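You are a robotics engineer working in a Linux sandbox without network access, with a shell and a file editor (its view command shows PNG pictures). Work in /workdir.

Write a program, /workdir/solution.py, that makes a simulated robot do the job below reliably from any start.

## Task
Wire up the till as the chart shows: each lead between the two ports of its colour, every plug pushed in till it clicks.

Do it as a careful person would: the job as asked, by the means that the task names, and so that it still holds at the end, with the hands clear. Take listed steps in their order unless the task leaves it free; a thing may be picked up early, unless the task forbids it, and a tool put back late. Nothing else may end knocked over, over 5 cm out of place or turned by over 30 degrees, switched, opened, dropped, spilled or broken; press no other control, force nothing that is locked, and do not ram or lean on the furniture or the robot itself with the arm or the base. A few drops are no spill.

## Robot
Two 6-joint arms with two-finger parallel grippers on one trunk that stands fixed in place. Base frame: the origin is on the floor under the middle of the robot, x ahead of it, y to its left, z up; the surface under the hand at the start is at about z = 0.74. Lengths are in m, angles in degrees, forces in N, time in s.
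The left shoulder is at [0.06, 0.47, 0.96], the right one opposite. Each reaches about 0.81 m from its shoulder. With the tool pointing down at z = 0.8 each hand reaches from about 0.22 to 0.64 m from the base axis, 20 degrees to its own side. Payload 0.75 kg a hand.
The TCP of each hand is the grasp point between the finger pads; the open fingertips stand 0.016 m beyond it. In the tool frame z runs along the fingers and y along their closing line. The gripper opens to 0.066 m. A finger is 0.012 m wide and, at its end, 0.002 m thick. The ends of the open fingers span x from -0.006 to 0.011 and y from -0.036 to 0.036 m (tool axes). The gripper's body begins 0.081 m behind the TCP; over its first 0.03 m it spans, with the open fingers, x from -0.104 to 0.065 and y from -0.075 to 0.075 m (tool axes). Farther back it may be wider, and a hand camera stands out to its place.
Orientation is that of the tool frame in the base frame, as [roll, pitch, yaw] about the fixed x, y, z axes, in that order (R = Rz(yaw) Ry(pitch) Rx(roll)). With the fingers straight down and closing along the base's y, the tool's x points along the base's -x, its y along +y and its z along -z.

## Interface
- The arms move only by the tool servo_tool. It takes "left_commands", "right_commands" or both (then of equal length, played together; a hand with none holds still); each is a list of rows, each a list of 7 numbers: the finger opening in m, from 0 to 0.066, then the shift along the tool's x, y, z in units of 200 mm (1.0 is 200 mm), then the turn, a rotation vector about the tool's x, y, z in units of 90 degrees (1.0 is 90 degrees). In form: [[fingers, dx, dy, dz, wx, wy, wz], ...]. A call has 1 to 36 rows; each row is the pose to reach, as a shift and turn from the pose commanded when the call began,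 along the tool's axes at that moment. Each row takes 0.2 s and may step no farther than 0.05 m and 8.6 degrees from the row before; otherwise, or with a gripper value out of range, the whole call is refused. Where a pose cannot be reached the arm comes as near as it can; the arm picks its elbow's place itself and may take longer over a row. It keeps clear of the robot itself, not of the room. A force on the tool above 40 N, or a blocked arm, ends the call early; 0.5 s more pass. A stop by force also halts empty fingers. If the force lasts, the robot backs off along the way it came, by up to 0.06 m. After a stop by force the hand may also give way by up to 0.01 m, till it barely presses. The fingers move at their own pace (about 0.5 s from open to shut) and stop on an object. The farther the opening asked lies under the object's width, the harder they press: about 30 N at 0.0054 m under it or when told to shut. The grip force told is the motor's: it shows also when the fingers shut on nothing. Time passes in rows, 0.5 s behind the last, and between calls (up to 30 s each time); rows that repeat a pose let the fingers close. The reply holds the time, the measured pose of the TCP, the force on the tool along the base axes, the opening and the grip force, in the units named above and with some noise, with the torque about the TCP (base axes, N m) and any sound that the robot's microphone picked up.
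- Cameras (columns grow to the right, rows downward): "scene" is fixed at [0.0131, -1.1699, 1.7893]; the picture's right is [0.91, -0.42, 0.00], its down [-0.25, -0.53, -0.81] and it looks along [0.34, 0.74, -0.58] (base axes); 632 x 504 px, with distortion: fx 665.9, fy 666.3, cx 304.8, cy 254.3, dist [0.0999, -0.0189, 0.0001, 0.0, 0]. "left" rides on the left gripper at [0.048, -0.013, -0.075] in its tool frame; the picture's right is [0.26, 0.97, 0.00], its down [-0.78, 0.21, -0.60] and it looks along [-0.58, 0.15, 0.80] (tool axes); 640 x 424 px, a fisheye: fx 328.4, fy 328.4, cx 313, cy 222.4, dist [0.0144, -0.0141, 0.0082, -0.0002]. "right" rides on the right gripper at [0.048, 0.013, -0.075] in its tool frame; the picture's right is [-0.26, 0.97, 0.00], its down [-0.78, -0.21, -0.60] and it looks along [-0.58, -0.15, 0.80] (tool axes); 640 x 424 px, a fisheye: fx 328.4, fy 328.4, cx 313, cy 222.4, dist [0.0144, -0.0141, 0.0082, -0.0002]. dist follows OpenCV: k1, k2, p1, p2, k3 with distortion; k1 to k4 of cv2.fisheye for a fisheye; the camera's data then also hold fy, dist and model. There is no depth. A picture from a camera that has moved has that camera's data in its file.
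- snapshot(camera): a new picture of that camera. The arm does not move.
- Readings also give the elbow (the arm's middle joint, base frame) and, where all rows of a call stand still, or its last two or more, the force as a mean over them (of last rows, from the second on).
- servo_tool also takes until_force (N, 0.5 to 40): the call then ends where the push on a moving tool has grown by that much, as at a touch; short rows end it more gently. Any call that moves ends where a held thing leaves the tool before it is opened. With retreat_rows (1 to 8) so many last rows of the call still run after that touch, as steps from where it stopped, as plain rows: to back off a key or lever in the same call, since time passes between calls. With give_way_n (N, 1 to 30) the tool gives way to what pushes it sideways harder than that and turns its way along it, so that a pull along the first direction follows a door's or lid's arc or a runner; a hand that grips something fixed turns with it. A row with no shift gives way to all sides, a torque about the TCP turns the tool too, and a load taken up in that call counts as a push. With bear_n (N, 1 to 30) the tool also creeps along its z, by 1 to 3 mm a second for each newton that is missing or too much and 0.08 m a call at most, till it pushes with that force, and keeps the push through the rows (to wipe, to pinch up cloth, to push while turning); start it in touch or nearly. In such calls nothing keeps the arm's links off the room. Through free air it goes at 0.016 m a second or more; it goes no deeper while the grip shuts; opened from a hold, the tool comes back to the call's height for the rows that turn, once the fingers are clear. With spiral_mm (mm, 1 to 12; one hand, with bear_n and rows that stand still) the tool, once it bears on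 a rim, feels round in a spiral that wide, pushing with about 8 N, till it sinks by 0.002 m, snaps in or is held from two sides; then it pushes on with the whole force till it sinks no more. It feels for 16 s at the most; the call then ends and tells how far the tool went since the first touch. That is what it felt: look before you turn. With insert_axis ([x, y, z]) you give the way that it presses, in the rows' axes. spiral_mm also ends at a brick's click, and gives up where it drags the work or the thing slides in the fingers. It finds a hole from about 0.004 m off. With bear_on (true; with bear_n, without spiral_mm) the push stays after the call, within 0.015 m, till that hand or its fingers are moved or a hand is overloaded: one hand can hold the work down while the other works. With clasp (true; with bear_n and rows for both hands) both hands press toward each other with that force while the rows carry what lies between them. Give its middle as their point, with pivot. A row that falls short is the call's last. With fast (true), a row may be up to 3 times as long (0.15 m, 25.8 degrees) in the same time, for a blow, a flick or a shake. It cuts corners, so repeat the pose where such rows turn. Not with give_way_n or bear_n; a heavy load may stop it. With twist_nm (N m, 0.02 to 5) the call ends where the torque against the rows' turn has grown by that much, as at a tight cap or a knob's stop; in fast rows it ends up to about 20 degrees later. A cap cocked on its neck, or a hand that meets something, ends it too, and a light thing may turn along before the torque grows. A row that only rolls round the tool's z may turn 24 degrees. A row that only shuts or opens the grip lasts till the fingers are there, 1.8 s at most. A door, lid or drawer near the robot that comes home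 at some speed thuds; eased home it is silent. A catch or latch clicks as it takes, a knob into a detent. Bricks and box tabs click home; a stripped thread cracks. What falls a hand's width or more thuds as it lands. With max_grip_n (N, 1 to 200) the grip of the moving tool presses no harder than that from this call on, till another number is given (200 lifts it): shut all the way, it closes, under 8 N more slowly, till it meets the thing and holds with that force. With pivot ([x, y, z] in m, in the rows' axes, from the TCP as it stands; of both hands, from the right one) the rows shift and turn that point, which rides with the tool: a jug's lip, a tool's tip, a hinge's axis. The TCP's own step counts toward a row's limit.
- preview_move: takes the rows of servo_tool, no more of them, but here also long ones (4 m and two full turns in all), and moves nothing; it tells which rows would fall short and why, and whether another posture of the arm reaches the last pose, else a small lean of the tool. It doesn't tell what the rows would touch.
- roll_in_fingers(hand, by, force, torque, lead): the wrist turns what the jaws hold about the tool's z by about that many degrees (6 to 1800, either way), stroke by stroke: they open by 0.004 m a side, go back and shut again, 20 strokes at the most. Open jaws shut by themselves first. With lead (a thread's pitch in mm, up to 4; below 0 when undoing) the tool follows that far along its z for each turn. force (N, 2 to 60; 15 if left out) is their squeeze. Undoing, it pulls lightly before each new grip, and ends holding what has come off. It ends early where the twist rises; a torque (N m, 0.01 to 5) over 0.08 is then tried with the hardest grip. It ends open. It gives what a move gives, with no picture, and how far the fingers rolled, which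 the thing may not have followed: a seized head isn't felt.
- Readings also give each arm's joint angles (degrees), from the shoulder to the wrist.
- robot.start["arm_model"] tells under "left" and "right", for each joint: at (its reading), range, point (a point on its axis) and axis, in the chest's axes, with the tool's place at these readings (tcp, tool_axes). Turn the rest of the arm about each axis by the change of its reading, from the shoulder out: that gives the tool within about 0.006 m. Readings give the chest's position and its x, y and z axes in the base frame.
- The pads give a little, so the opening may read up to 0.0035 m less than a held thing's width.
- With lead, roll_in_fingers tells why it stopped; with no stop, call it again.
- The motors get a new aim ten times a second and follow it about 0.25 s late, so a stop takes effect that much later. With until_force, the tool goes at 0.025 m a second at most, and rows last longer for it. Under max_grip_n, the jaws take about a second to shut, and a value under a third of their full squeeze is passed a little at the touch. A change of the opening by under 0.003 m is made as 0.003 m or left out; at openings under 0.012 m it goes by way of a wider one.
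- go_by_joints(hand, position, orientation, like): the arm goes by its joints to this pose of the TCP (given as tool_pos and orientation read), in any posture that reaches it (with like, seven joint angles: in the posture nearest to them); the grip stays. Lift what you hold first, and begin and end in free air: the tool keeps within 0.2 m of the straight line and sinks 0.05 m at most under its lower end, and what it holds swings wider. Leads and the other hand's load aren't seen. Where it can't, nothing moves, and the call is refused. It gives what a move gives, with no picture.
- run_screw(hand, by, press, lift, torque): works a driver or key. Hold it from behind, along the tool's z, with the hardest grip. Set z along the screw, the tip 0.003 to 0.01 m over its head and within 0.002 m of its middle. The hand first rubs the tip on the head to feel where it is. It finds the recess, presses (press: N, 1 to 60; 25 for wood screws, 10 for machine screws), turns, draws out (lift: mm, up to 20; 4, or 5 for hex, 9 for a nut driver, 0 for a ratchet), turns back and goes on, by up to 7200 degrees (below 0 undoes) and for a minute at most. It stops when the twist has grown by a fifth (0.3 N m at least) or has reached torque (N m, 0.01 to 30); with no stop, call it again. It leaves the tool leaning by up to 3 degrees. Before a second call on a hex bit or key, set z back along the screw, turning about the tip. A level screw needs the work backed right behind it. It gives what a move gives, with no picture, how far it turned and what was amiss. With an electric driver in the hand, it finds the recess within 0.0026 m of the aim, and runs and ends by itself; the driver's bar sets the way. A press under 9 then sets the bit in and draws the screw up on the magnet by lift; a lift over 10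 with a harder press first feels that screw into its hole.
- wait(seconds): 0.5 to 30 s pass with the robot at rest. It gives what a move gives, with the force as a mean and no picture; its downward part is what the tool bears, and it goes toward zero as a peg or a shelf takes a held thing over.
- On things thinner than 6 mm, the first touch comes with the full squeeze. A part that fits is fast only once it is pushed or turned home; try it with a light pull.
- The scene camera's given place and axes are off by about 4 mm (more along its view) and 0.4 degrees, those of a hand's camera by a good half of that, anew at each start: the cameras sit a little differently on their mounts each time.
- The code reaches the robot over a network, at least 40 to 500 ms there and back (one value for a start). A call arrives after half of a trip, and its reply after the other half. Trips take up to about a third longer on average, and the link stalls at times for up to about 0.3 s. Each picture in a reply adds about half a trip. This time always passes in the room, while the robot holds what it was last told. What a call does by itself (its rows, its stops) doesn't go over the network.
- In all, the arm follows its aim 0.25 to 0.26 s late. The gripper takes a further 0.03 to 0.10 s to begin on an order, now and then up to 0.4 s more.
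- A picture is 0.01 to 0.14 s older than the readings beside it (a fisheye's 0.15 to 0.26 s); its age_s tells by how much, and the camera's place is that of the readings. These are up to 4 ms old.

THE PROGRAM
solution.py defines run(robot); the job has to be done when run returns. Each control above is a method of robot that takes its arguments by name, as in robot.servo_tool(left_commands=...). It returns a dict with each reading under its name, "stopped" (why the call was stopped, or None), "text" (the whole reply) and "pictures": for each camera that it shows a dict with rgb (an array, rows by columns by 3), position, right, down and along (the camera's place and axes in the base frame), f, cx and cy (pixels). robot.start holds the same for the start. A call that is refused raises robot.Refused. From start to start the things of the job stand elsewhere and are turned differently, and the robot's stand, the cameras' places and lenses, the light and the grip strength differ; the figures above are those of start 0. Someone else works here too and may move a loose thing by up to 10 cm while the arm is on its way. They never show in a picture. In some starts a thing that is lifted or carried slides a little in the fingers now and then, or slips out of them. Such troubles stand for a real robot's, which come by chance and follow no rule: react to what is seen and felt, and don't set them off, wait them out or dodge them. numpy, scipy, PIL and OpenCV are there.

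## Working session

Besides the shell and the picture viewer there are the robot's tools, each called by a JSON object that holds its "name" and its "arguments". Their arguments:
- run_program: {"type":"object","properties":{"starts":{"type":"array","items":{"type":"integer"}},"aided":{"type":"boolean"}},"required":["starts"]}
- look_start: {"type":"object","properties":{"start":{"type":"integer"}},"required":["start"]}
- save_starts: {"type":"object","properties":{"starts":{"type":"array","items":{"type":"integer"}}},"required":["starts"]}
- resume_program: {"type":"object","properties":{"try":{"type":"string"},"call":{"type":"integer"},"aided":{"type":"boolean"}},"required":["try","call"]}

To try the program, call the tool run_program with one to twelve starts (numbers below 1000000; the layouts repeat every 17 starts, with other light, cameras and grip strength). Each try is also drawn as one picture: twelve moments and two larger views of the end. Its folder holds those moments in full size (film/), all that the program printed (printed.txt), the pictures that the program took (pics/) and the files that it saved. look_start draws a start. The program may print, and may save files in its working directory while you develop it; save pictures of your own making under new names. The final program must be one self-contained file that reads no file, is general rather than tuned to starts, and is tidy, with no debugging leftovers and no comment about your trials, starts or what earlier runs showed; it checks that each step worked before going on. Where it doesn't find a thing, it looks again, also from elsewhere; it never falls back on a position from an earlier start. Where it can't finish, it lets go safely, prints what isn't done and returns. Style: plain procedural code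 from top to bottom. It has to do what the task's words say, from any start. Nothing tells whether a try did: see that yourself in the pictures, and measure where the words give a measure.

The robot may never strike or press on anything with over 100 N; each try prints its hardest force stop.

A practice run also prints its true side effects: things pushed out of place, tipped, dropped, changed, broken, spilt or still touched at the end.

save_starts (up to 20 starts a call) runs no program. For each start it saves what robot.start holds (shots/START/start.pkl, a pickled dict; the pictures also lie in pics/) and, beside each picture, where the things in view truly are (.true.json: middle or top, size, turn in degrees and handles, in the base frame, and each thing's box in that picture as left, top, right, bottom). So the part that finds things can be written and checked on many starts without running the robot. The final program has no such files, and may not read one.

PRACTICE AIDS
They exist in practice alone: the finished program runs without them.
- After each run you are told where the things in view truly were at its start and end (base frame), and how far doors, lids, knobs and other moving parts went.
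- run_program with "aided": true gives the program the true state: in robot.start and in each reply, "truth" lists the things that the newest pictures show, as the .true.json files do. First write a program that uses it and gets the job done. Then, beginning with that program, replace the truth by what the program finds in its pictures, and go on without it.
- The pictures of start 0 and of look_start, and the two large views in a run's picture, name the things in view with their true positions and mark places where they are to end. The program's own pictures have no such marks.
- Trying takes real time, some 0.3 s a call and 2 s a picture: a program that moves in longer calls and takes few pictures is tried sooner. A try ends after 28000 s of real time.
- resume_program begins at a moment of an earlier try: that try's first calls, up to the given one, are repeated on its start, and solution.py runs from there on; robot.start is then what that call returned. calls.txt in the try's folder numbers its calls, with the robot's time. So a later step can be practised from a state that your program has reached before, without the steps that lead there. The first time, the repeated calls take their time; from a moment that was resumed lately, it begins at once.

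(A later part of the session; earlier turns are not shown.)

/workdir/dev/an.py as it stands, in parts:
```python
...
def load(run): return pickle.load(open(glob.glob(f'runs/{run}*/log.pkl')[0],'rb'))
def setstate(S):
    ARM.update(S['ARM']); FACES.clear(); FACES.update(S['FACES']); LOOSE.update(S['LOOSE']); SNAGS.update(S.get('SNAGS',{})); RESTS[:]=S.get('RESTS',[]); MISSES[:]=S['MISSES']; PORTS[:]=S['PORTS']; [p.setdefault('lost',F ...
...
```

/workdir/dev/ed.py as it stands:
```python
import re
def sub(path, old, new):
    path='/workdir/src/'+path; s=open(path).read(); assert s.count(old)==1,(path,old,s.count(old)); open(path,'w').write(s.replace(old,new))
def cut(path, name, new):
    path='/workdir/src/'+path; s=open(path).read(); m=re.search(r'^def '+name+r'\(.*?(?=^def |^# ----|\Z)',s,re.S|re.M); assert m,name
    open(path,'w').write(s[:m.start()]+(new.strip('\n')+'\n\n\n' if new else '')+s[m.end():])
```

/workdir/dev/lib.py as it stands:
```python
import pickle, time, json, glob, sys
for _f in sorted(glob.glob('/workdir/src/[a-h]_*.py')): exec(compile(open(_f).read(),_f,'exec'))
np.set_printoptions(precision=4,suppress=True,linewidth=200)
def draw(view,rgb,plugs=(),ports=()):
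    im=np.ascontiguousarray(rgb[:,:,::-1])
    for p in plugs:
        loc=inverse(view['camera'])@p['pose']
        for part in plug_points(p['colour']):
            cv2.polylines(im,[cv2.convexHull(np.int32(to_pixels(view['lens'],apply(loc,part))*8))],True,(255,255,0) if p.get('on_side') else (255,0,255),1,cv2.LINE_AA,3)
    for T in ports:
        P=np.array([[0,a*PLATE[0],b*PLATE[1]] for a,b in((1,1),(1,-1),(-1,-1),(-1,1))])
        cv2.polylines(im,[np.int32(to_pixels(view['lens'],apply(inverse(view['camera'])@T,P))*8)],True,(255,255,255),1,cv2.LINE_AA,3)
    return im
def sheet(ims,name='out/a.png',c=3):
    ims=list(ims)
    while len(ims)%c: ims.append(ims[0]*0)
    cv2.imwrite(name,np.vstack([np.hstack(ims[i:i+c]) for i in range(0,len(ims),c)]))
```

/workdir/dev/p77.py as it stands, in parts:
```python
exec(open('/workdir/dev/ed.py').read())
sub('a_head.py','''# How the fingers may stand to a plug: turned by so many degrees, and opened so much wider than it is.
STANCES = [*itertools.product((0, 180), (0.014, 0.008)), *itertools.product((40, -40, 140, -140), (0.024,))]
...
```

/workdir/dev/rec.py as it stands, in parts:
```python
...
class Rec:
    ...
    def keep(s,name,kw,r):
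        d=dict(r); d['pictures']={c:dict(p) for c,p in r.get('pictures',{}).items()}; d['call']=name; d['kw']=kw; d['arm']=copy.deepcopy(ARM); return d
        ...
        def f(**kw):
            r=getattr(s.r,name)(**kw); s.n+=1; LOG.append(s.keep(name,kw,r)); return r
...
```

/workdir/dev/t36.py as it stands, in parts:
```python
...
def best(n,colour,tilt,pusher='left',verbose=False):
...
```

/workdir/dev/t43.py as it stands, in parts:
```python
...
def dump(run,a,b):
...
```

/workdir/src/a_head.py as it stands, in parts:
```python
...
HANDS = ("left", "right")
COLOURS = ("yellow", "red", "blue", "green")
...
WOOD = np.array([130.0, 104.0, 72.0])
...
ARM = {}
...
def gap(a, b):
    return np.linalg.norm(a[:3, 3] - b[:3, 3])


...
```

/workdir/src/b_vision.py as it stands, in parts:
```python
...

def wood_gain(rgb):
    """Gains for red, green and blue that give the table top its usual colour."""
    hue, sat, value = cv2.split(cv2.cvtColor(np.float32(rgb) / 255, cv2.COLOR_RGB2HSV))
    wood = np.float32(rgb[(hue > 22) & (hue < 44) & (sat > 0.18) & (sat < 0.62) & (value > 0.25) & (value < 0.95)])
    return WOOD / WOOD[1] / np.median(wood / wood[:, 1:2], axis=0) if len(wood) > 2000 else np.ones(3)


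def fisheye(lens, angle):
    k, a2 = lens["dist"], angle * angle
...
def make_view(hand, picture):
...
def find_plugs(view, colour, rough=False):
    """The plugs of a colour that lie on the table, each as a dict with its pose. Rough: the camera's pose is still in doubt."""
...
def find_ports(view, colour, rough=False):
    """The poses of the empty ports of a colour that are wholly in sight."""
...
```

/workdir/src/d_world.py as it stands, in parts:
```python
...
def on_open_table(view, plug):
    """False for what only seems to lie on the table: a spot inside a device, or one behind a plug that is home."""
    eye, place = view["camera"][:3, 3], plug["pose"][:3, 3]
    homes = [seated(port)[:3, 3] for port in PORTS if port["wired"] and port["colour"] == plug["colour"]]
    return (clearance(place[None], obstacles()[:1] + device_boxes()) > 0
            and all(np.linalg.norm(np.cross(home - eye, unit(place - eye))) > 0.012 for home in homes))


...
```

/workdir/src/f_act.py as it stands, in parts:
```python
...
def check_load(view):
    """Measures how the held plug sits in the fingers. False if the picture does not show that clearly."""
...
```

```bash
cd /workdir; mkdir -p out/pk; cat > dev/col2.py <<'E'
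exec(open('dev/an.py').read())
B=json.load(open('out/best.json'))
for n,p in B.items():
    L=pickle.load(open(p,'rb')); keep=[]
    for i,d in enumerate(L):
        if d.get('pictures') and (i==0 or d['call']=='snapshot'):
            e={k:d[k] for k in ('pictures','state','call') if k in d}; e['i']=i; e['truth']=d.get('truth')
            e['pictures']={h:v for h,v in d['pictures'].items() if h!='scene'}
            keep.append(e)
    pickle.dump(keep,open(f'out/pk/{n}.pkl','wb')); print(n,len(keep),end='; ',flush=True)
E
python dev/col2.py; du -sh out/pk
cat > dev/col3.py <<'E'
exec(open('dev/an.py').read())
B=json.load(open('out/best.json'))
def rgbof(p): return p['rgb'] if 'rgb' in p else cv2.imdecode(p['png'],1)
def woodpx(rgb):
    hue,sat,value=cv2.split(cv2.cvtColor(np.float32(rgb)/255,cv2.COLOR_RGB2HSV))
    return np.float32(rgb[(hue>22)&(hue<44)&(sat>0.18)&(sat<0.62)&(value>0.25)&(value<0.95)])
for n in B:
    K=pickle.load(open(f'out/pk/{n}.pkl','rb'))
    for h in HANDS:
        s=rgbof(K[0]['pictures'][h]); w=woodpx(s); g0=wood_gain(s)
        S=[rgbof(k['pictures'][h]) for k in K[1:] if h in k['pictures']][:6]
        gs_=np.array([wood_gain(x) for x in S]); g1=wood_gain(np.vstack(S))
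        print(n,h[0],len(w),np.median(w,axis=0),g0[[0,2]].round(2),'| all',g1[[0,2]].round(2),np.median(woodpx(np.vstack(S)),axis=0),'each',gs_[:,0].round(2),gs_[:,2].round(2))
E
python dev/col3.py
```

```text
0 94; 1 95; 2 199; 3 269; 4 101; 5 87; 6 116; 7 363; 8 89; 9 104; 10 201; 11 100; 12 88; 13 237; 14 168; 15 21; 16 224; 19 123; 27 335; 30 104; 32 93; 33 173; 34 338; 35 98; 37 233; 38 109; 39 141; 44 149; 1.5G	out/pk
0 l 109638 [137. 112.  78.] [1.03 1.01] | all [1.02 1.02] [139. 113.  78.] each [1.03 1.02 1.03 1.02 1.02 1.03] [0.99 1.04 1.   1.02 1.03 1.  ]
0 r 120145 [142. 112.  76.] [0.99 1.04] | all [0.99 1.05] [144. 114.  76.] each [1.   0.98 0.99 0.99 0.99 1.  ] [1.03 1.08 1.03 1.05 1.07 1.02]
1 l 114551 [131.  99.  63.] [0.94 1.09] | all [0.94 1.11] [130.  98.  61.] each [0.95 0.93 0.94 0.94 0.93 0.95] [1.08 1.13 1.09 1.12 1.14 1.08]
1 r 96028 [140. 111.  73.] [0.99 1.06] | all [0.98 1.08] [129. 101.  66.] each [0.99 0.97 0.99 0.99 0.98 0.99] [1.06 1.12 1.06 1.07 1.1  1.05]
2 l 75632 [211. 167. 114.] [1.01 0.96] | all [1.01 0.96] [208. 167. 117.] each [1.02 1.   1.02 1.01 1.   1.01] [0.94 1.   0.94 0.95 0.99 0.95]
2 r 83954 [107.  84.  59.] [0.99 1.  ] | all [0.99 1.  ] [111.  88.  61.] each [0.99 0.98 0.99 0.99 0.98 1.  ] [0.98 1.05 0.99 0.99 1.03 0.98]
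3 l 110228 [127.  99.  68.] [0.98 1.  ] | all [0.98 1.  ] [133. 103.  72.] each [0.98 0.96 0.98 0.98 0.97 0.98] [0.97 1.03 0.99 1.   1.03 0.98]
3 r 114817 [122.  97.  68.] [0.99 0.98] | all [0.99 1.  ] [124.  98.  69.] each [1.   0.98 0.99 0.99 0.99 1.  ] [0.97 1.02 0.98 1.   1.02 0.97]
4 l 99003 [120. 108.  80.] [1.12 0.94] | all [1.12 0.95] [112. 100.  74.] each [1.13 1.11 1.12 1.12 1.11 1.13] [0.93 0.97 0.94 0.97 0.98 0.93]
4 r 95765 [123. 101.  71.] [1.04 1.  ] | all [1.03 1.01] [110.  91.  63.] each [1.03 1.02 1.03 1.03 1.03 1.04] [0.99 1.04 1.   1.01 1.03 0.98]
5 l 124848 [124. 102.  74.] [1.03 0.95] | all [1.03 0.97] [135. 111.  80.] each [1.04 1.02 1.04 1.03 1.02 1.04] [0.95 0.98 0.95 0.97 0.98 0.95]
5 r 113391 [141. 111.  78.] [0.98 0.99] | all [0.98 1.  ] [140. 109.  76.] each [0.98 0.96 0.98 0.98 0.97 0.99] [0.99 1.02 0.99 1.   1.02 0.98]
6 l 122473 [149. 117.  82.] [0.98 0.98] | all [0.98 0.99] [143. 111.  78.] each [0.98 0.97 0.98 0.98 0.97 0.98] [0.98 1.01 0.97 0.99 1.01 0.98]
6 r 126799 [166. 136.  98.] [1.02 0.95] | all [1.02 0.97] [161. 131.  94.] each [1.03 1.01 1.02 1.02 1.01 1.03] [0.95 0.98 0.95 0.97 0.98 0.95]
7 l 112369 [124. 101.  71.] [1.03 0.98] | all [1.03 0.99] [121. 100.  70.] each [1.03 1.02 1.03 1.02 1.02 1.03] [0.96 1.01 0.97 0.99 1.01 0.97]
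7 r 108054 [123. 100.  71.] [1.02 0.97] | all [1.02 0.99] [121.  98.  69.] each [1.02 1.01 1.02 1.02 1.01 1.02] [0.96 1.01 0.97 0.99 1.01 0.96]
8 l 102080 [98. 76. 51.] [0.98 1.06] | all [0.98 1.08] [102.  80.  52.] each [0.99 0.97 0.98 0.98 0.98 0.99] [1.04 1.09 1.06 1.09 1.1  1.04]
8 r 123958 [131. 102.  69.] [0.98 1.02] | all [0.98 1.03] [138. 108.  73.] each [0.98 0.96 0.98 0.97 0.97 0.98] [1.01 1.06 1.02 1.04 1.05 1.01]
9 l 110961 [134. 107.  72.] [1.   1.02] | all [1.   1.03] [138. 110.  74.] each [1.   0.99 1.   1.   0.99 1.01] [1.01 1.06 1.01 1.03 1.05 1.01]
9 r 115162 [145. 112.  77.] [0.97 1.02] | all [0.97 1.03] [141. 110.  74.] each [0.97 0.95 0.97 0.97 0.97 0.98] [1.01 1.06 1.01 1.03 1.06 1.01]
10 l 119347 [134. 107.  75.] [1.   0.98] | all [1. 1.] [139. 110.  77.] each [1.01 0.99 1.   1.   0.99 1.01] [0.97 1.02 0.98 1.   1.02 0.98]
10 r 101819 [130. 105.  73.] [1.02 1.01] | all [1.02 1.02] [136. 110.  75.] each [1.02 1.01 1.02 1.02 1.01 1.03] [0.99 1.05 1.   1.02 1.04 0.99]
11 l 92237 [105.  95.  74.] [1.13 0.88] | all [1.13 0.89] [113. 102.  80.] each [1.14 1.12 1.14 1.13 1.12 1.14] [0.88 0.91 0.87 0.89 0.9  0.88]
11 r 109369 [132. 115.  90.] [1.09 0.89] | all [1.08 0.9 ] [123. 106.  83.] each [1.09 1.07 1.09 1.08 1.08 1.09] [0.89 0.91 0.88 0.91 0.91 0.88]
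12 l 113323 [110.  91.  65.] [1.03 0.97] | all [1.03 0.99] [109.  90.  63.] each [1.03 1.02 1.03 1.03 1.02 1.03] [0.97 1.   0.98 1.   1.   0.98]
12 r 92736 [116. 101.  77.] [1.09 0.92] | all [1.09 0.92] [117. 102.  77.] each [1.09 1.08 1.09 1.09 1.09 1.1 ] [0.91 0.94 0.91 0.93 0.94 0.9 ]
13 l 109806 [142. 115.  83.] [1.02 0.96] | all [1.02 0.98] [150. 121.  87.] each [1.03 1.01 1.02 1.02 1.01 1.03] [0.96 0.99 0.96 0.98 1.   0.96]
13 r 115545 [139. 114.  83.] [1.03 0.95] | all [1.02 0.96] [134. 110.  79.] each [1.03 1.01 1.02 1.02 1.01 1.03] [0.95 0.99 0.94 0.97 0.98 0.95]
14 l 112854 [129. 104.  71.] [1.02 1.02] | all [1.02 1.02] [136. 110.  75.] each [1.03 1.01 1.03 1.01 1.01 1.03] [0.99 1.05 1.   1.03 1.05 1.  ]
14 r 96176 [125.  99.  69.] [0.99 0.99] | all [0.99 1.  ] [125.  99.  69.] each [1.   0.98 1.   1.   0.99 1.  ] [0.99 1.04 0.98 0.99 1.03 0.98]
15 l 92299 [115. 104.  82.] [1.13 0.88] | all [1.13 0.89] [122. 110.  86.] each [1.13 1.12 1.14 1.13 1.13 1.13] [0.88 0.9  0.87 0.9  0.9  0.87]
15 r 115902 [143. 122.  93.] [1.06 0.91] | all [1.06 0.93] [155. 131.  99.] each [1.06 1.05 1.06 1.06 1.06 1.06] [0.92 0.94 0.91 0.93 0.93 0.91]
16 l 102862 [145. 122.  90.] [1.06 0.93] | all [1.06 0.95] [136. 115.  84.] each [1.06 1.05 1.06 1.06 1.05 1.06] [0.93 0.96 0.93 0.95 0.96 0.94]
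16 r 114055 [104.  89.  64.] [1.07 0.96] | all [1.07 0.98] [121. 103.  74.] each [1.07 1.06 1.07 1.07 1.06 1.07] [0.96 0.99 0.96 0.98 0.99 0.96]
19 l 87412 [155. 120.  77.] [0.98 1.04] | all [0.97 1.05] [156. 121.  80.] each [0.98 0.96 0.98 0.98 0.97 0.98] [1.03 1.09 1.03 1.04 1.08 1.03]
19 r 95384 [173. 136.  90.] [0.98 1.04] | all [0.98 1.04] [170. 133.  89.] each [0.98 0.96 0.98 0.99 0.98 0.99] [1.03 1.1  1.03 1.03 1.07 1.02]
27 l 117385 [127. 106.  77.] [1.05 0.94] | all [1.05 0.96] [132. 111.  81.] each [1.06 1.04 1.05 1.05 1.04 1.06] [0.93 0.98 0.95 0.96 0.98 0.93]
27 r 103162 [139. 116.  84.] [1.05 0.97] | all [1.04 0.98] [129. 108.  77.] each [1.05 1.03 1.05 1.04 1.04 1.05] [0.96 1.01 0.96 0.98 1.   0.96]
30 l 111207 [125. 101.  72.] [1.01 0.97] | all [1.01 0.98] [130. 105.  74.] each [1.02 1.   1.01 1.01 1.   1.02] [0.96 1.   0.96 0.99 1.   0.96]
30 r 111236 [130. 107.  76.] [1.03 0.98] | all [1.02 0.99] [136. 112.  79.] each [1.03 1.01 1.02 1.02 1.02 1.03] [0.98 1.   0.97 0.99 1.   0.97]
32 l 125328 [157. 115.  76.] [0.92 1.05] | all [0.92 1.06] [157. 115.  75.] each [0.93 0.91 0.92 0.92 0.92 0.93] [1.05 1.07 1.05 1.06 1.07 1.05]
32 r 118059 [147. 121.  86.] [1.03 0.98] | all [1.03 0.99] [156. 128.  90.] each [1.04 1.03 1.04 1.04 1.03 1.04] [0.98 1.   0.97 0.99 1.   0.98]
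33 l 106787 [140. 112.  81.] [1.01 0.95] | all [1.01 0.97] [137. 111.  80.] each [1.02 1.   1.01 1.01 1.   1.02] [0.95 0.98 0.95 0.97 0.98 0.96]
33 r 108022 [121. 101.  76.] [1.04 0.93] | all [1.04 0.95] [121. 101.  75.] each [1.05 1.03 1.04 1.04 1.03 1.05] [0.93 0.96 0.93 0.95 0.96 0.93]
34 l 117013 [121.  99.  69.] [1.03 1.  ] | all [1.03 1.  ] [124. 102.  70.] each [1.04 1.02 1.03 1.03 1.02 1.04] [0.97 1.02 0.99 1.   1.03 0.98]
34 r 116114 [124. 108.  79.] [1.08 0.96] | all [1.08 0.98] [116. 101.  72.] each [1.09 1.07 1.09 1.08 1.08 1.09] [0.95 1.   0.96 0.98 0.99 0.95]
35 l 114116 [138. 113.  80.] [1.03 0.98] | all [1.03 0.99] [136. 111.  78.] each [1.03 1.02 1.03 1.02 1.02 1.04] [0.97 1.02 0.98 1.   1.02 0.97]
35 r 90119 [140. 111.  77.] [1.   0.99] | all [0.99 1.01] [133. 106.  73.] each [1.   0.98 0.99 0.99 0.99 1.  ] [0.99 1.05 0.99 1.01 1.03 0.99]
37 l 21234 [120. 102.  80.] [1.1  0.84] | all [1.1  0.83] [95. 84. 70.] each [1.1  1.08 1.09 1.09 1.11 1.1 ] [0.84 0.84 0.82 0.84 0.83 0.83]
37 r 119115 [135. 105.  75.] [0.98 0.98] | all [0.98 0.98] [141. 111.  79.] each [0.99 0.97 0.98 0.98 0.98 0.99] [0.96 1.01 0.97 0.99 1.   0.96]
38 l 118360 [138. 108.  74.] [0.98 1.01] | all [0.97 1.03] [129. 100.  68.] each [0.98 0.97 0.98 0.97 0.97 0.98] [1.   1.05 1.01 1.03 1.05 1.01]
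38 r 105074 [120.  99.  69.] [1.03 1.  ] | all [1.03 1.01] [115.  95.  66.] each [1.03 1.01 1.03 1.03 1.02 1.03] [0.99 1.04 0.99 1.01 1.02 0.99]
39 l 123343 [143. 113.  81.] [0.99 0.97] | all [0.99 0.99] [135. 107.  76.] each [1.   0.98 1.   0.99 0.98 1.  ] [0.97 1.   0.97 0.99 1.   0.97]
39 r 113274 [147. 117.  84.] [0.99 0.97] | all [0.99 0.98] [132. 105.  74.] each [1.   0.98 0.99 0.99 0.98 1.  ] [0.97 1.   0.97 0.99 1.   0.97]
44 l 115470 [130. 107.  78.] [1.03 0.95] | all [1.03 0.96] [134. 111.  80.] each [1.04 1.02 1.03 1.03 1.02 1.04] [0.93 0.98 0.94 0.96 0.99 0.94]
44 r 86740 [146. 118.  86.] [1.02 0.95] | all [1.01 0.97] [130. 105.  75.] each [1.01 1.   1.01 1.01 1.   1.02] [0.95 1.01 0.95 0.98 1.   0.95]
```

{"name": "save_starts", "arguments": {"starts": [200,201,202,203,204,205,206,207,208,209,210,211,212,213,214,215,216,217,218,219]}}

```text
shots/200: start.pkl, pics/000_scene.true.json, pics/000_right.true.json, pics/000_left.true.json
shots/201: start.pkl, pics/000_scene.true.json, pics/000_right.true.json, pics/000_left.true.json
shots/202: start.pkl, pics/000_scene.true.json, pics/000_right.true.json, pics/000_left.true.json
shots/203: start.pkl, pics/000_scene.true.json, pics/000_right.true.json, pics/000_left.true.json
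shots/204: start.pkl, pics/000_scene.true.json, pics/000_right.true.json, pics/000_left.true.json
shots/205: start.pkl, pics/000_scene.true.json, pics/000_right.true.json, pics/000_left.true.json
shots/206: start.pkl, pics/000_scene.true.json, pics/000_right.true.json, pics/000_left.true.json
shots/207: start.pkl, pics/000_scene.true.json, pics/000_right.true.json, pics/000_left.true.json
shots/208: start.pkl, pics/000_scene.true.json, pics/000_right.true.json, pics/000_left.true.json
shots/209: start.pkl, pics/000_scene.true.json, pics/000_right.true.json, pics/000_left.true.json
shots/210: start.pkl, pics/000_scene.true.json, pics/000_right.true.json, pics/000_left.true.json
shots/211: start.pkl, pics/000_scene.true.json, pics/000_right.true.json, pics/000_left.true.json
shots/212: start.pkl, pics/000_scene.true.json, pics/000_right.true.json, pics/000_left.true.json
shots/213: start.pkl, pics/000_scene.true.json, pics/000_right.true.json, pics/000_left.true.json
shots/214: start.pkl, pics/000_scene.true.json, pics/000_right.true.json, pics/000_left.true.json
shots/215: start.pkl, pics/000_scene.true.json, pics/000_right.true.json, pics/000_left.true.json
shots/216: start.pkl, pics/000_scene.true.json, pics/000_right.true.json, pics/000_left.true.json
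shots/217: start.pkl, pics/000_scene.true.json, pics/000_right.true.json, pics/000_left.true.json
shots/218: start.pkl, pics/000_scene.true.json, pics/000_right.true.json, pics/000_left.true.json
shots/219: start.pkl, pics/000_scene.true.json, pics/000_right.true.json, pics/000_left.true.json
```

{"name": "save_starts", "arguments": {"starts": [220,221,222,223,224,225,226,227,228,229,230,231,232,233,234,235,236,237,238,239]}}

```text
shots/220: start.pkl, pics/000_scene.true.json, pics/000_right.true.json, pics/000_left.true.json
shots/221: start.pkl, pics/000_scene.true.json, pics/000_right.true.json, pics/000_left.true.json
shots/222: start.pkl, pics/000_scene.true.json, pics/000_right.true.json, pics/000_left.true.json
shots/223: start.pkl, pics/000_scene.true.json, pics/000_right.true.json, pics/000_left.true.json
shots/224: start.pkl, pics/000_scene.true.json, pics/000_right.true.json, pics/000_left.true.json
shots/225: start.pkl, pics/000_scene.true.json, pics/000_right.true.json, pics/000_left.true.json
shots/226: start.pkl, pics/000_scene.true.json, pics/000_right.true.json, pics/000_left.true.json
shots/227: start.pkl, pics/000_scene.true.json, pics/000_right.true.json, pics/000_left.true.json
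shots/228: start.pkl, pics/000_scene.true.json, pics/000_right.true.json, pics/000_left.true.json
shots/229: start.pkl, pics/000_scene.true.json, pics/000_right.true.json, pics/000_left.true.json
shots/230: start.pkl, pics/000_scene.true.json, pics/000_right.true.json, pics/000_left.true.json
shots/231: start.pkl, pics/000_scene.true.json, pics/000_right.true.json, pics/000_left.true.json
shots/232: start.pkl, pics/000_scene.true.json, pics/000_right.true.json, pics/000_left.true.json
shots/233: start.pkl, pics/000_scene.true.json, pics/000_right.true.json, pics/000_left.true.json
shots/234: start.pkl, pics/000_scene.true.json, pics/000_right.true.json, pics/000_left.true.json
shots/235: start.pkl, pics/000_scene.true.json, pics/000_right.true.json, pics/000_left.true.json
shots/236: start.pkl, pics/000_scene.true.json, pics/000_right.true.json, pics/000_left.true.json
shots/237: start.pkl, pics/000_scene.true.json, pics/000_right.true.json, pics/000_left.true.json
shots/238: start.pkl, pics/000_scene.true.json, pics/000_right.true.json, pics/000_left.true.json
shots/239: start.pkl, pics/000_scene.true.json, pics/000_right.true.json, pics/000_left.true.json
```

{"name": "save_starts", "arguments": {"starts": [240,241,242,243,244,245,246,247,248,249,250,251,252,253,254,255,256,257,258,259]}}

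```text
shots/240: start.pkl, pics/000_scene.true.json, pics/000_right.true.json, pics/000_left.true.json
shots/241: start.pkl, pics/000_scene.true.json, pics/000_right.true.json, pics/000_left.true.json
shots/242: start.pkl, pics/000_scene.true.json, pics/000_right.true.json, pics/000_left.true.json
shots/243: start.pkl, pics/000_scene.true.json, pics/000_right.true.json, pics/000_left.true.json
shots/244: start.pkl, pics/000_scene.true.json, pics/000_right.true.json, pics/000_left.true.json
shots/245: start.pkl, pics/000_scene.true.json, pics/000_right.true.json, pics/000_left.true.json
shots/246: start.pkl, pics/000_scene.true.json, pics/000_right.true.json, pics/000_left.true.json
shots/247: start.pkl, pics/000_scene.true.json, pics/000_right.true.json, pics/000_left.true.json
shots/248: start.pkl, pics/000_scene.true.json, pics/000_right.true.json, pics/000_left.true.json
shots/249: start.pkl, pics/000_scene.true.json, pics/000_right.true.json, pics/000_left.true.json
shots/250: start.pkl, pics/000_scene.true.json, pics/000_right.true.json, pics/000_left.true.json
shots/251: start.pkl, pics/000_scene.true.json, pics/000_right.true.json, pics/000_left.true.json
shots/252: start.pkl, pics/000_scene.true.json, pics/000_right.true.json, pics/000_left.true.json
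shots/253: start.pkl, pics/000_scene.true.json, pics/000_right.true.json, pics/000_left.true.json
shots/254: start.pkl, pics/000_scene.true.json, pics/000_right.true.json, pics/000_left.true.json
shots/255: start.pkl, pics/000_scene.true.json, pics/000_right.true.json, pics/000_left.true.json
shots/256: start.pkl, pics/000_scene.true.json, pics/000_right.true.json, pics/000_left.true.json
shots/257: start.pkl, pics/000_scene.true.json, pics/000_right.true.json, pics/000_left.true.json
shots/258: start.pkl, pics/000_scene.true.json, pics/000_right.true.json, pics/000_left.true.json
shots/259: start.pkl, pics/000_scene.true.json, pics/000_right.true.json, pics/000_left.true.json
```

{"name": "save_starts", "arguments": {"starts": [260,261,262,263,264,265,266,267,268,269,270,271,272,273,274,275,276,277,278,279]}}

```text
shots/260: start.pkl, pics/000_scene.true.json, pics/000_right.true.json, pics/000_left.true.json
shots/261: start.pkl, pics/000_scene.true.json, pics/000_right.true.json, pics/000_left.true.json
shots/262: start.pkl, pics/000_scene.true.json, pics/000_right.true.json, pics/000_left.true.json
shots/263: start.pkl, pics/000_scene.true.json, pics/000_right.true.json, pics/000_left.true.json
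shots/264: start.pkl, pics/000_scene.true.json, pics/000_right.true.json, pics/000_left.true.json
shots/265: start.pkl, pics/000_scene.true.json, pics/000_right.true.json, pics/000_left.true.json
shots/266: start.pkl, pics/000_scene.true.json, pics/000_right.true.json, pics/000_left.true.json
shots/267: start.pkl, pics/000_scene.true.json, pics/000_right.true.json, pics/000_left.true.json
shots/268: start.pkl, pics/000_scene.true.json, pics/000_right.true.json, pics/000_left.true.json
shots/269: start.pkl, pics/000_scene.true.json, pics/000_right.true.json, pics/000_left.true.json
shots/270: start.pkl, pics/000_scene.true.json, pics/000_right.true.json, pics/000_left.true.json
shots/271: start.pkl, pics/000_scene.true.json, pics/000_right.true.json, pics/000_left.true.json
shots/272: start.pkl, pics/000_scene.true.json, pics/000_right.true.json, pics/000_left.true.json
shots/273: start.pkl, pics/000_scene.true.json, pics/000_right.true.json, pics/000_left.true.json
shots/274: start.pkl, pics/000_scene.true.json, pics/000_right.true.json, pics/000_left.true.json
shots/275: start.pkl, pics/000_scene.true.json, pics/000_right.true.json, pics/000_left.true.json
shots/276: start.pkl, pics/000_scene.true.json, pics/000_right.true.json, pics/000_left.true.json
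shots/277: start.pkl, pics/000_scene.true.json, pics/000_right.true.json, pics/000_left.true.json
shots/278: start.pkl, pics/000_scene.true.json, pics/000_right.true.json, pics/000_left.true.json
shots/279: start.pkl, pics/000_scene.true.json, pics/000_right.true.json, pics/000_left.true.json
```

```bash
cd /workdir; cat > dev/col4.py <<'E'
exec(open('dev/an.py').read())
import os
rows=[]; ims={}
for n in sorted(map(int,os.listdir('shots'))):
    S=pickle.load(open(f'shots/{n}/start.pkl','rb'))
    for h in HANDS:
        rgb=S['pictures'][h]['rgb']; f=np.float32(rgb)
        reg=f[20:130,120:520].reshape(-1,3)
        hue,sat,value=cv2.split(cv2.cvtColor(f/255,cv2.COLOR_RGB2HSV))
        w=((hue>22)&(hue<44)&(sat>0.18)&(sat<0.62)&(value>0.25)&(value<0.95))
        g=f[...,1]; noise=np.median(abs(g-cv2.medianBlur(np.uint8(g),5))[300:400,60:180]); hp=cv2.filter2D(g,-1,np.float32([[1,-2,1],[-2,4,-2],[1,-2,1]]))/6
        noise=1.48*np.median(abs(hp[30:400,60:580]))
        clip=(rgb[...,0]>=250).mean()
        gr=np.hypot(cv2.Sobel(g,-1,1,0),cv2.Sobel(g,-1,0,1))/8; loc=cv2.dilate(g,np.ones((9,9)))-cv2.erode(g,np.ones((9,9)))
        m=(loc>50)&(gr>=cv2.dilate(gr,np.ones((3,3)))); sharp=np.median((gr/np.maximum(loc,1))[m])
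        G=wood_gain(rgb)
        rows.append((n,h,w.sum(),np.median(f[w],axis=0),G,clip,noise,sharp)); ims[n,h]=rgb
def top(name,key,k=6):
    R=sorted(rows,key=key); print(name)
    for r in R[:k]+R[-k:]: print('  ',r[0],r[1][0],r[2],r[3],r[4][[0,2]].round(2),'clip %.2f noise %.2f sharp %.2f'%r[5:])
top('count',lambda r:r[2]); top('bright',lambda r:r[3][0]); top('gainR',lambda r:r[4][0],4); top('gainB',lambda r:r[4][2],4); top('noise',lambda r:r[6],4); top('sharp',lambda r:r[7],4); top('clip',lambda r:r[5],6)
pickle.dump((rows,ims),open('out/starts.pkl','wb'))
E
python dev/col4.py
```

```text
count
   2 l 75632 [211. 167. 114.] [1.01 0.96] clip 0.17 noise 0.49 sharp 0.27
   240 r 81216 [109.  88.  62.] [1.02 1.  ] clip 0.00 noise 0.49 sharp 0.29
   257 r 82891 [142. 111.  80.] [0.99 0.96] clip 0.00 noise 0.99 sharp 0.28
   2 r 83954 [107.  84.  59.] [0.99 1.  ] clip 0.00 noise 0.49 sharp 0.30
   252 r 85669 [144. 125.  95.] [1.09 0.9 ] clip 0.00 noise 0.74 sharp 0.31
   269 r 86093 [119.  99.  72.] [1.04 0.95] clip 0.00 noise 1.23 sharp 0.26
   236 r 127163 [122.  97.  66.] [0.98 1.01] clip 0.00 noise 0.49 sharp 0.32
   227 r 127382 [173. 139.  99.] [1.   0.96] clip 0.00 noise 0.49 sharp 0.30
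   253 l 127721 [156. 122.  88.] [0.98 0.97] clip 0.00 noise 0.49 sharp 0.31
   270 l 127750 [125. 100.  67.] [1.   1.04] clip 0.00 noise 1.23 sharp 0.29
   243 l 129220 [133. 106.  69.] [0.99 1.05] clip 0.00 noise 1.23 sharp 0.25
   214 l 129398 [129. 104.  74.] [1.02 0.97] clip 0.00 noise 0.49 sharp 0.30
bright
   8 l 102080 [98. 76. 51.] [0.98 1.06] clip 0.00 noise 0.49 sharp 0.30
   220 r 112267 [100.  80.  54.] [1.   1.03] clip 0.00 noise 0.49 sharp 0.30
   16 r 114055 [104.  89.  64.] [1.07 0.96] clip 0.00 noise 0.49 sharp 0.31
   11 l 92237 [105.  95.  74.] [1.13 0.88] clip 0.00 noise 0.49 sharp 0.31
   2 r 83954 [107.  84.  59.] [0.99 1.  ] clip 0.00 noise 0.49 sharp 0.30
   245 r 110163 [108.  93.  72.] [1.08 0.91] clip 0.00 noise 0.99 sharp 0.27
   200 r 115995 [163. 132.  89.] [1.02 1.02] clip 0.00 noise 0.99 sharp 0.26
   6 r 126799 [166. 136.  98.] [1.02 0.95] clip 0.00 noise 0.74 sharp 0.31
   227 r 127382 [173. 139.  99.] [1.   0.96] clip 0.00 noise 0.49 sharp 0.30
   262 l 119150 [175. 140.  97.] [1.01 1.  ] clip 0.00 noise 0.49 sharp 0.30
   229 l 114307 [178. 137.  90.] [0.97 1.05] clip 0.00 noise 0.74 sharp 0.26
   2 l 75632 [211. 167. 114.] [1.01 0.96] clip 0.17 noise 0.49 sharp 0.27
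gainR
   242 r 111150 [146. 107.  71.] [0.92 1.05] clip 0.00 noise 0.74 sharp 0.27
   208 r 109896 [156. 117.  78.] [0.94 1.05] clip 0.00 noise 0.49 sharp 0.28
   1 l 114551 [131.  99.  63.] [0.94 1.09] clip 0.00 noise 0.74 sharp 0.34
   202 l 123731 [138. 105.  68.] [0.95 1.07] clip 0.00 noise 0.99 sharp 0.27
   273 r 91815 [118. 104.  75.] [1.1  0.96] clip 0.00 noise 0.49 sharp 0.33
   4 l 99003 [120. 108.  80.] [1.12 0.94] clip 0.00 noise 0.49 sharp 0.31
   15 l 92299 [115. 104.  82.] [1.13 0.88] clip 0.00 noise 0.74 sharp 0.29
   11 l 92237 [105.  95.  74.] [1.13 0.88] clip 0.00 noise 0.49 sharp 0.31
gainB
   15 l 92299 [115. 104.  82.] [1.13 0.88] clip 0.00 noise 0.74 sharp 0.29
   11 l 92237 [105.  95.  74.] [1.13 0.88] clip 0.00 noise 0.49 sharp 0.31
   11 r 109369 [132. 115.  90.] [1.09 0.89] clip 0.00 noise 0.74 sharp 0.29
   224 r 115106 [140. 119.  92.] [1.06 0.9 ] clip 0.00 noise 0.74 sharp 0.30
   241 l 112100 [135. 103.  66.] [0.95 1.07] clip 0.00 noise 0.74 sharp 0.32
   270 r 124243 [117.  93.  60.] [0.99 1.07] clip 0.00 noise 0.49 sharp 0.32
   255 r 121472 [162. 126.  82.] [0.97 1.08] clip 0.00 noise 0.99 sharp 0.29
   1 l 114551 [131.  99.  63.] [0.94 1.09] clip 0.00 noise 0.74 sharp 0.34
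noise
   0 l 109638 [137. 112.  78.] [1.03 1.01] clip 0.00 noise 0.49 sharp 0.33
   2 l 75632 [211. 167. 114.] [1.01 0.96] clip 0.17 noise 0.49 sharp 0.27
   2 r 83954 [107.  84.  59.] [0.99 1.  ] clip 0.00 noise 0.49 sharp 0.30
   3 l 110228 [127.  99.  68.] [0.98 1.  ] clip 0.00 noise 0.49 sharp 0.29
   269 r 86093 [119.  99.  72.] [1.04 0.95] clip 0.00 noise 1.23 sharp 0.26
   270 l 127750 [125. 100.  67.] [1.   1.04] clip 0.00 noise 1.23 sharp 0.29
   272 l 122504 [157. 123.  85.] [0.98 0.99] clip 0.00 noise 1.23 sharp 0.29
   275 l 114609 [153. 124.  84.] [1.02 1.02] clip 0.00 noise 1.23 sharp 0.29
sharp
   243 r 113750 [143. 116.  79.] [1.01 1.02] clip 0.00 noise 1.23 sharp 0.25
   259 l 121123 [118.  98.  72.] [1.04 0.93] clip 0.00 noise 1.23 sharp 0.25
   248 l 108645 [162. 137.  99.] [1.07 0.96] clip 0.00 noise 0.99 sharp 0.25
   13 l 109806 [142. 115.  83.] [1.02 0.96] clip 0.00 noise 1.23 sharp 0.25
   218 l 100827 [127. 102.  70.] [1.01 1.01] clip 0.00 noise 0.49 sharp 0.34
   235 l 97268 [132. 101.  68.] [0.97 1.03] clip 0.00 noise 0.49 sharp 0.35
   12 l 113323 [110.  91.  65.] [1.03 0.97] clip 0.00 noise 0.49 sharp 0.35
   201 l 92742 [112.  90.  62.] [1.02 1.  ] clip 0.00 noise 0.49 sharp 0.35
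clip
   0 l 109638 [137. 112.  78.] [1.03 1.01] clip 0.00 noise 0.49 sharp 0.33
   1 l 114551 [131.  99.  63.] [0.94 1.09] clip 0.00 noise 0.74 sharp 0.34
   2 r 83954 [107.  84.  59.] [0.99 1.  ] clip 0.00 noise 0.49 sharp 0.30
   3 l 110228 [127.  99.  68.] [0.98 1.  ] clip 0.00 noise 0.49 sharp 0.29
   4 r 95765 [123. 101.  71.] [1.04 1.  ] clip 0.00 noise 0.99 sharp 0.31
   5 l 124848 [124. 102.  74.] [1.03 0.95] clip 0.00 noise 0.49 sharp 0.31
   227 r 127382 [173. 139.  99.] [1.   0.96] clip 0.00 noise 0.49 sharp 0.30
   255 r 121472 [162. 126.  82.] [0.97 1.08] clip 0.00 noise 0.99 sharp 0.29
   200 r 115995 [163. 132.  89.] [1.02 1.02] clip 0.00 noise 0.99 sharp 0.26
   229 l 114307 [178. 137.  90.] [0.97 1.05] clip 0.00 noise 0.74 sharp 0.26
   262 l 119150 [175. 140.  97.] [1.01 1.  ] clip 0.00 noise 0.49 sharp 0.30
   2 l 75632 [211. 167. 114.] [1.01 0.96] clip 0.17 noise 0.49 sharp 0.27
```

```bash
cd /workdir; cat > dev/col5.py <<'E'
exec(open('dev/an.py').read())
def rgbof(p): return p['rgb'] if 'rgb' in p else cv2.imdecode(p['png'],1)
ims=[]
for n,h in ((37,'left'),(2,'left'),(11,'left')):
    K=pickle.load(open(f'out/pk/{n}.pkl','rb')); rgb=rgbof(K[0]['pictures'][h])
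    hue,sat,value=cv2.split(cv2.cvtColor(np.float32(rgb)/255,cv2.COLOR_RGB2HSV))
    w=(hue>22)&(hue<44)&(sat>0.18)&(sat<0.62)&(value>0.25)&(value<0.95)
    im=np.ascontiguousarray(rgb[...,::-1]); m=im.copy(); m[w]=(255,0,255); ims+=[im,m]
    w2=(hue>22)&(hue<44)&(sat>0.18)&(sat<0.62)&(value>0.25)&(value<0.99)
    for lo,hi in ((0.25,0.4),(0.4,0.55),(0.55,0.7),(0.7,0.85),(0.85,0.95),(0.95,0.99)):
        s=w2&(value>lo)&(value<=hi); x=np.float32(rgb[s])
        if len(x): print(n,lo,hi,len(x),(WOOD/WOOD[1]/np.median(x/x[:,1:2],axis=0)).round(3))
sheet(ims,c=2)
E
python dev/col5.py
```

```text
37 0.25 0.4 9368 [1.142 1.    0.8  ]
37 0.4 0.55 2597 [1.07 1.   0.89]
37 0.55 0.7 2862 [1.082 1.    0.905]
37 0.7 0.85 2603 [1.056 1.    0.967]
37 0.85 0.95 3804 [1.02  1.    0.963]
37 0.95 0.99 5434 [1.066 1.    0.967]
2 0.25 0.4 9712 [1.099 1.    0.826]
2 0.4 0.55 4556 [1.031 1.    0.941]
2 0.55 0.7 10689 [1.009 1.    0.966]
2 0.7 0.85 17903 [1.008 1.    0.964]
2 0.85 0.95 32772 [1.005 1.    0.962]
2 0.95 0.99 10259 [1.01  1.    0.961]
11 0.25 0.4 38992 [1.124 1.    0.89 ]
11 0.4 0.55 53245 [1.142 1.    0.877]
```

View /workdir/out/a.png

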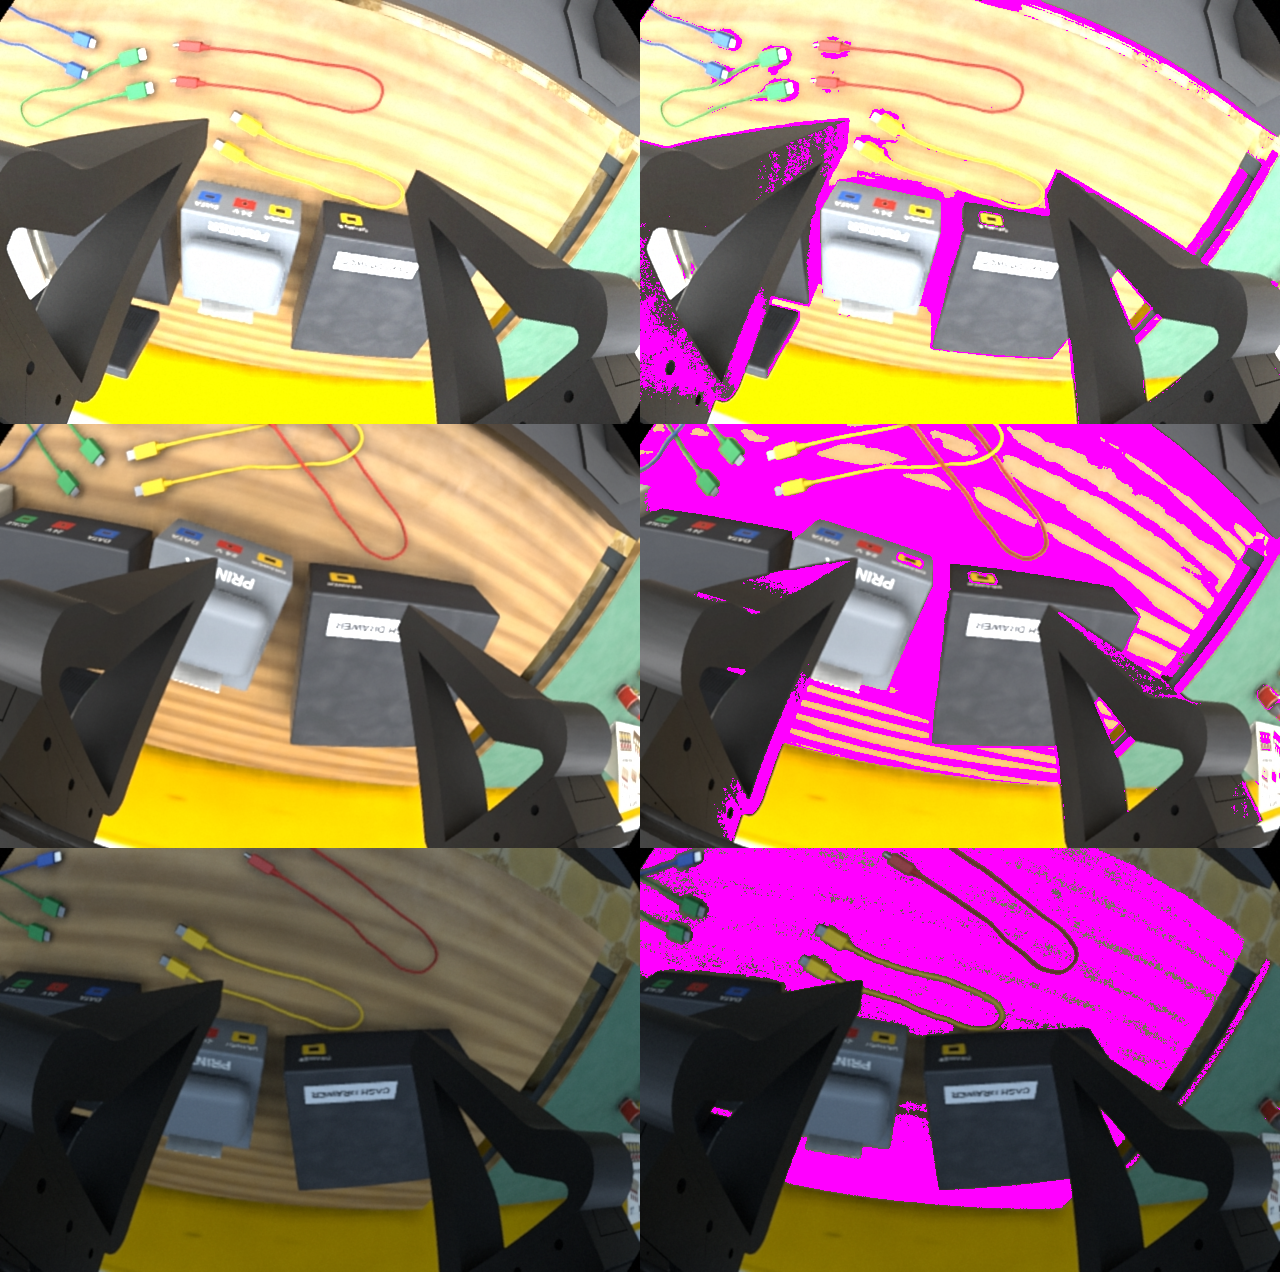

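```bash
cd /workdir; python - <<'E'
exec(open('/workdir/dev/ed.py').read())
cut('b_vision.py' if 'def wood_gain' in open('/workdir/src/b_vision.py').read() else 'a_head.py','wood_gain','''
def wood_gain(rgb):
    """Gains for red, green and blue that give the table top its usual colour, where it is neither shaded nor washed out."""
    hue, sat, value = cv2.split(cv2.cvtColor(np.float32(rgb) / 255, cv2.COLOR_RGB2HSV))
    brown = (hue > 22) & (hue < 44) & (sat > 0.18) & (sat < 0.62)
    wood = np.float32(rgb[brown & (value > 0.65 * np.percentile(value * brown, 90)) & (value < 0.95)])
    return WOOD / WOOD[1] / np.median(wood / wood[:, 1:2], axis=0) if len(wood) > 2000 else np.ones(3)
''')
E
cat > dev/col6.py <<'E'
exec(open('dev/an.py').read())
rows,ims=pickle.load(open('out/starts.pkl','rb'))
d=np.array([wood_gain(ims[r[0],r[1]])-r[4] for r in rows]); print('change',d.mean(0),abs(d).max(0))
def rgbof(p): return p['rgb'] if 'rgb' in p else cv2.imdecode(p['png'],1)
K=pickle.load(open('out/pk/37.pkl','rb')); G=wood_gain(rgbof(K[0]['pictures']['left'])); print(G)
for mode in ('old','new'):
    out=[]; found=0; want=0; false=0; miss={}
    for k in K[1:]:
        if 'left' not in k['pictures'] or k['i']<26: continue
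        setstate(pickle.loads(pickle.dumps(k['state']))); p=dict(k['pictures']['left']); p['rgb']=rgbof(p)
        if mode=='new': ARM['left']['gain']=G
        v=make_view('left',p)
        if ARM['left']['load'] and ARM['left']['width']>0.011:
            out.append(int(check_load(v)))
        elif k['i']<520:
            for c in COLOURS:
                T=[np.array(t['centre']) for t in k['truth'] if c+' plug' in t['name'] and t['centre'][2]<0.755 and np.linalg.norm(t['centre']-v['camera'][:3,3])<0.3]
                F=[q['pose'][:3,3] for q in find_plugs(v,c) if on_open_table(v,q) and gap(q['pose'],v['camera'])<0.28]
                want+=len(T); found+=sum(any(np.linalg.norm(f-t)<0.012 for f in F) for t in T); false+=sum(not any(np.linalg.norm(f-t)<0.012 for t in T) for f in F)
                miss[c]=miss.get(c,0)+sum(not any(np.linalg.norm(f-t)<0.012 for f in F) for t in T)
    print(mode,'held',sum(out),len(out),'found',found,want,'false',false,miss)
E
python dev/col6.py
```

```text
change [-0.0001  0.     -0.0002] [0.004  0.     0.0073]
[1.0388 1.     0.9621]
old held 26 44 found 45 162 false 1 {'yellow': 53, 'red': 27, 'blue': 32, 'green': 5}
new held 43 44 found 49 162 false 0 {'yellow': 53, 'red': 25, 'blue': 30, 'green': 5}
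```

```bash
cd /workdir; cat > dev/col7.py <<'E'
exec(open('dev/an.py').read())
def rgbof(p): return p['rgb'] if 'rgb' in p else cv2.imdecode(p['png'],1)
n=sys.argv[1]; h=sys.argv[2]; K=pickle.load(open(f'out/pk/{n}.pkl','rb')); G=wood_gain(rgbof(K[0]['pictures'][h])); ims=[]
last=[k for k in K if k['i']>=27][0]['state']
for i in map(int,sys.argv[3:]):
    k=[k for k in K if k['i']>=i and h in k['pictures']][0]
    setstate(pickle.loads(pickle.dumps(k['state'] if k['i']>27 else last))); p=dict(k['pictures'][h]); p['rgb']=rgbof(p); ARM[h]['gain']=G
    v=make_view(h,p); im=draw(v,p['rgb'],[q for c in COLOURS for q in find_plugs(v,c)],[q for c in COLOURS for q in find_ports(v,c)])
    m=np.zeros_like(im); m[v['wood']]=(60,90,120)
    for c,col in zip(COLOURS,((0,255,255),(0,0,255),(255,80,0),(0,255,0))): m[v['mask'][c]]=col
    cv2.putText(m,str(k['i']),(5,20),0,0.7,(255,255,255),2); ims+=[im,m]
sheet(ims,c=2)
E
python dev/col7.py 37 left 14 24 28 126
```

```text
(no output)
```

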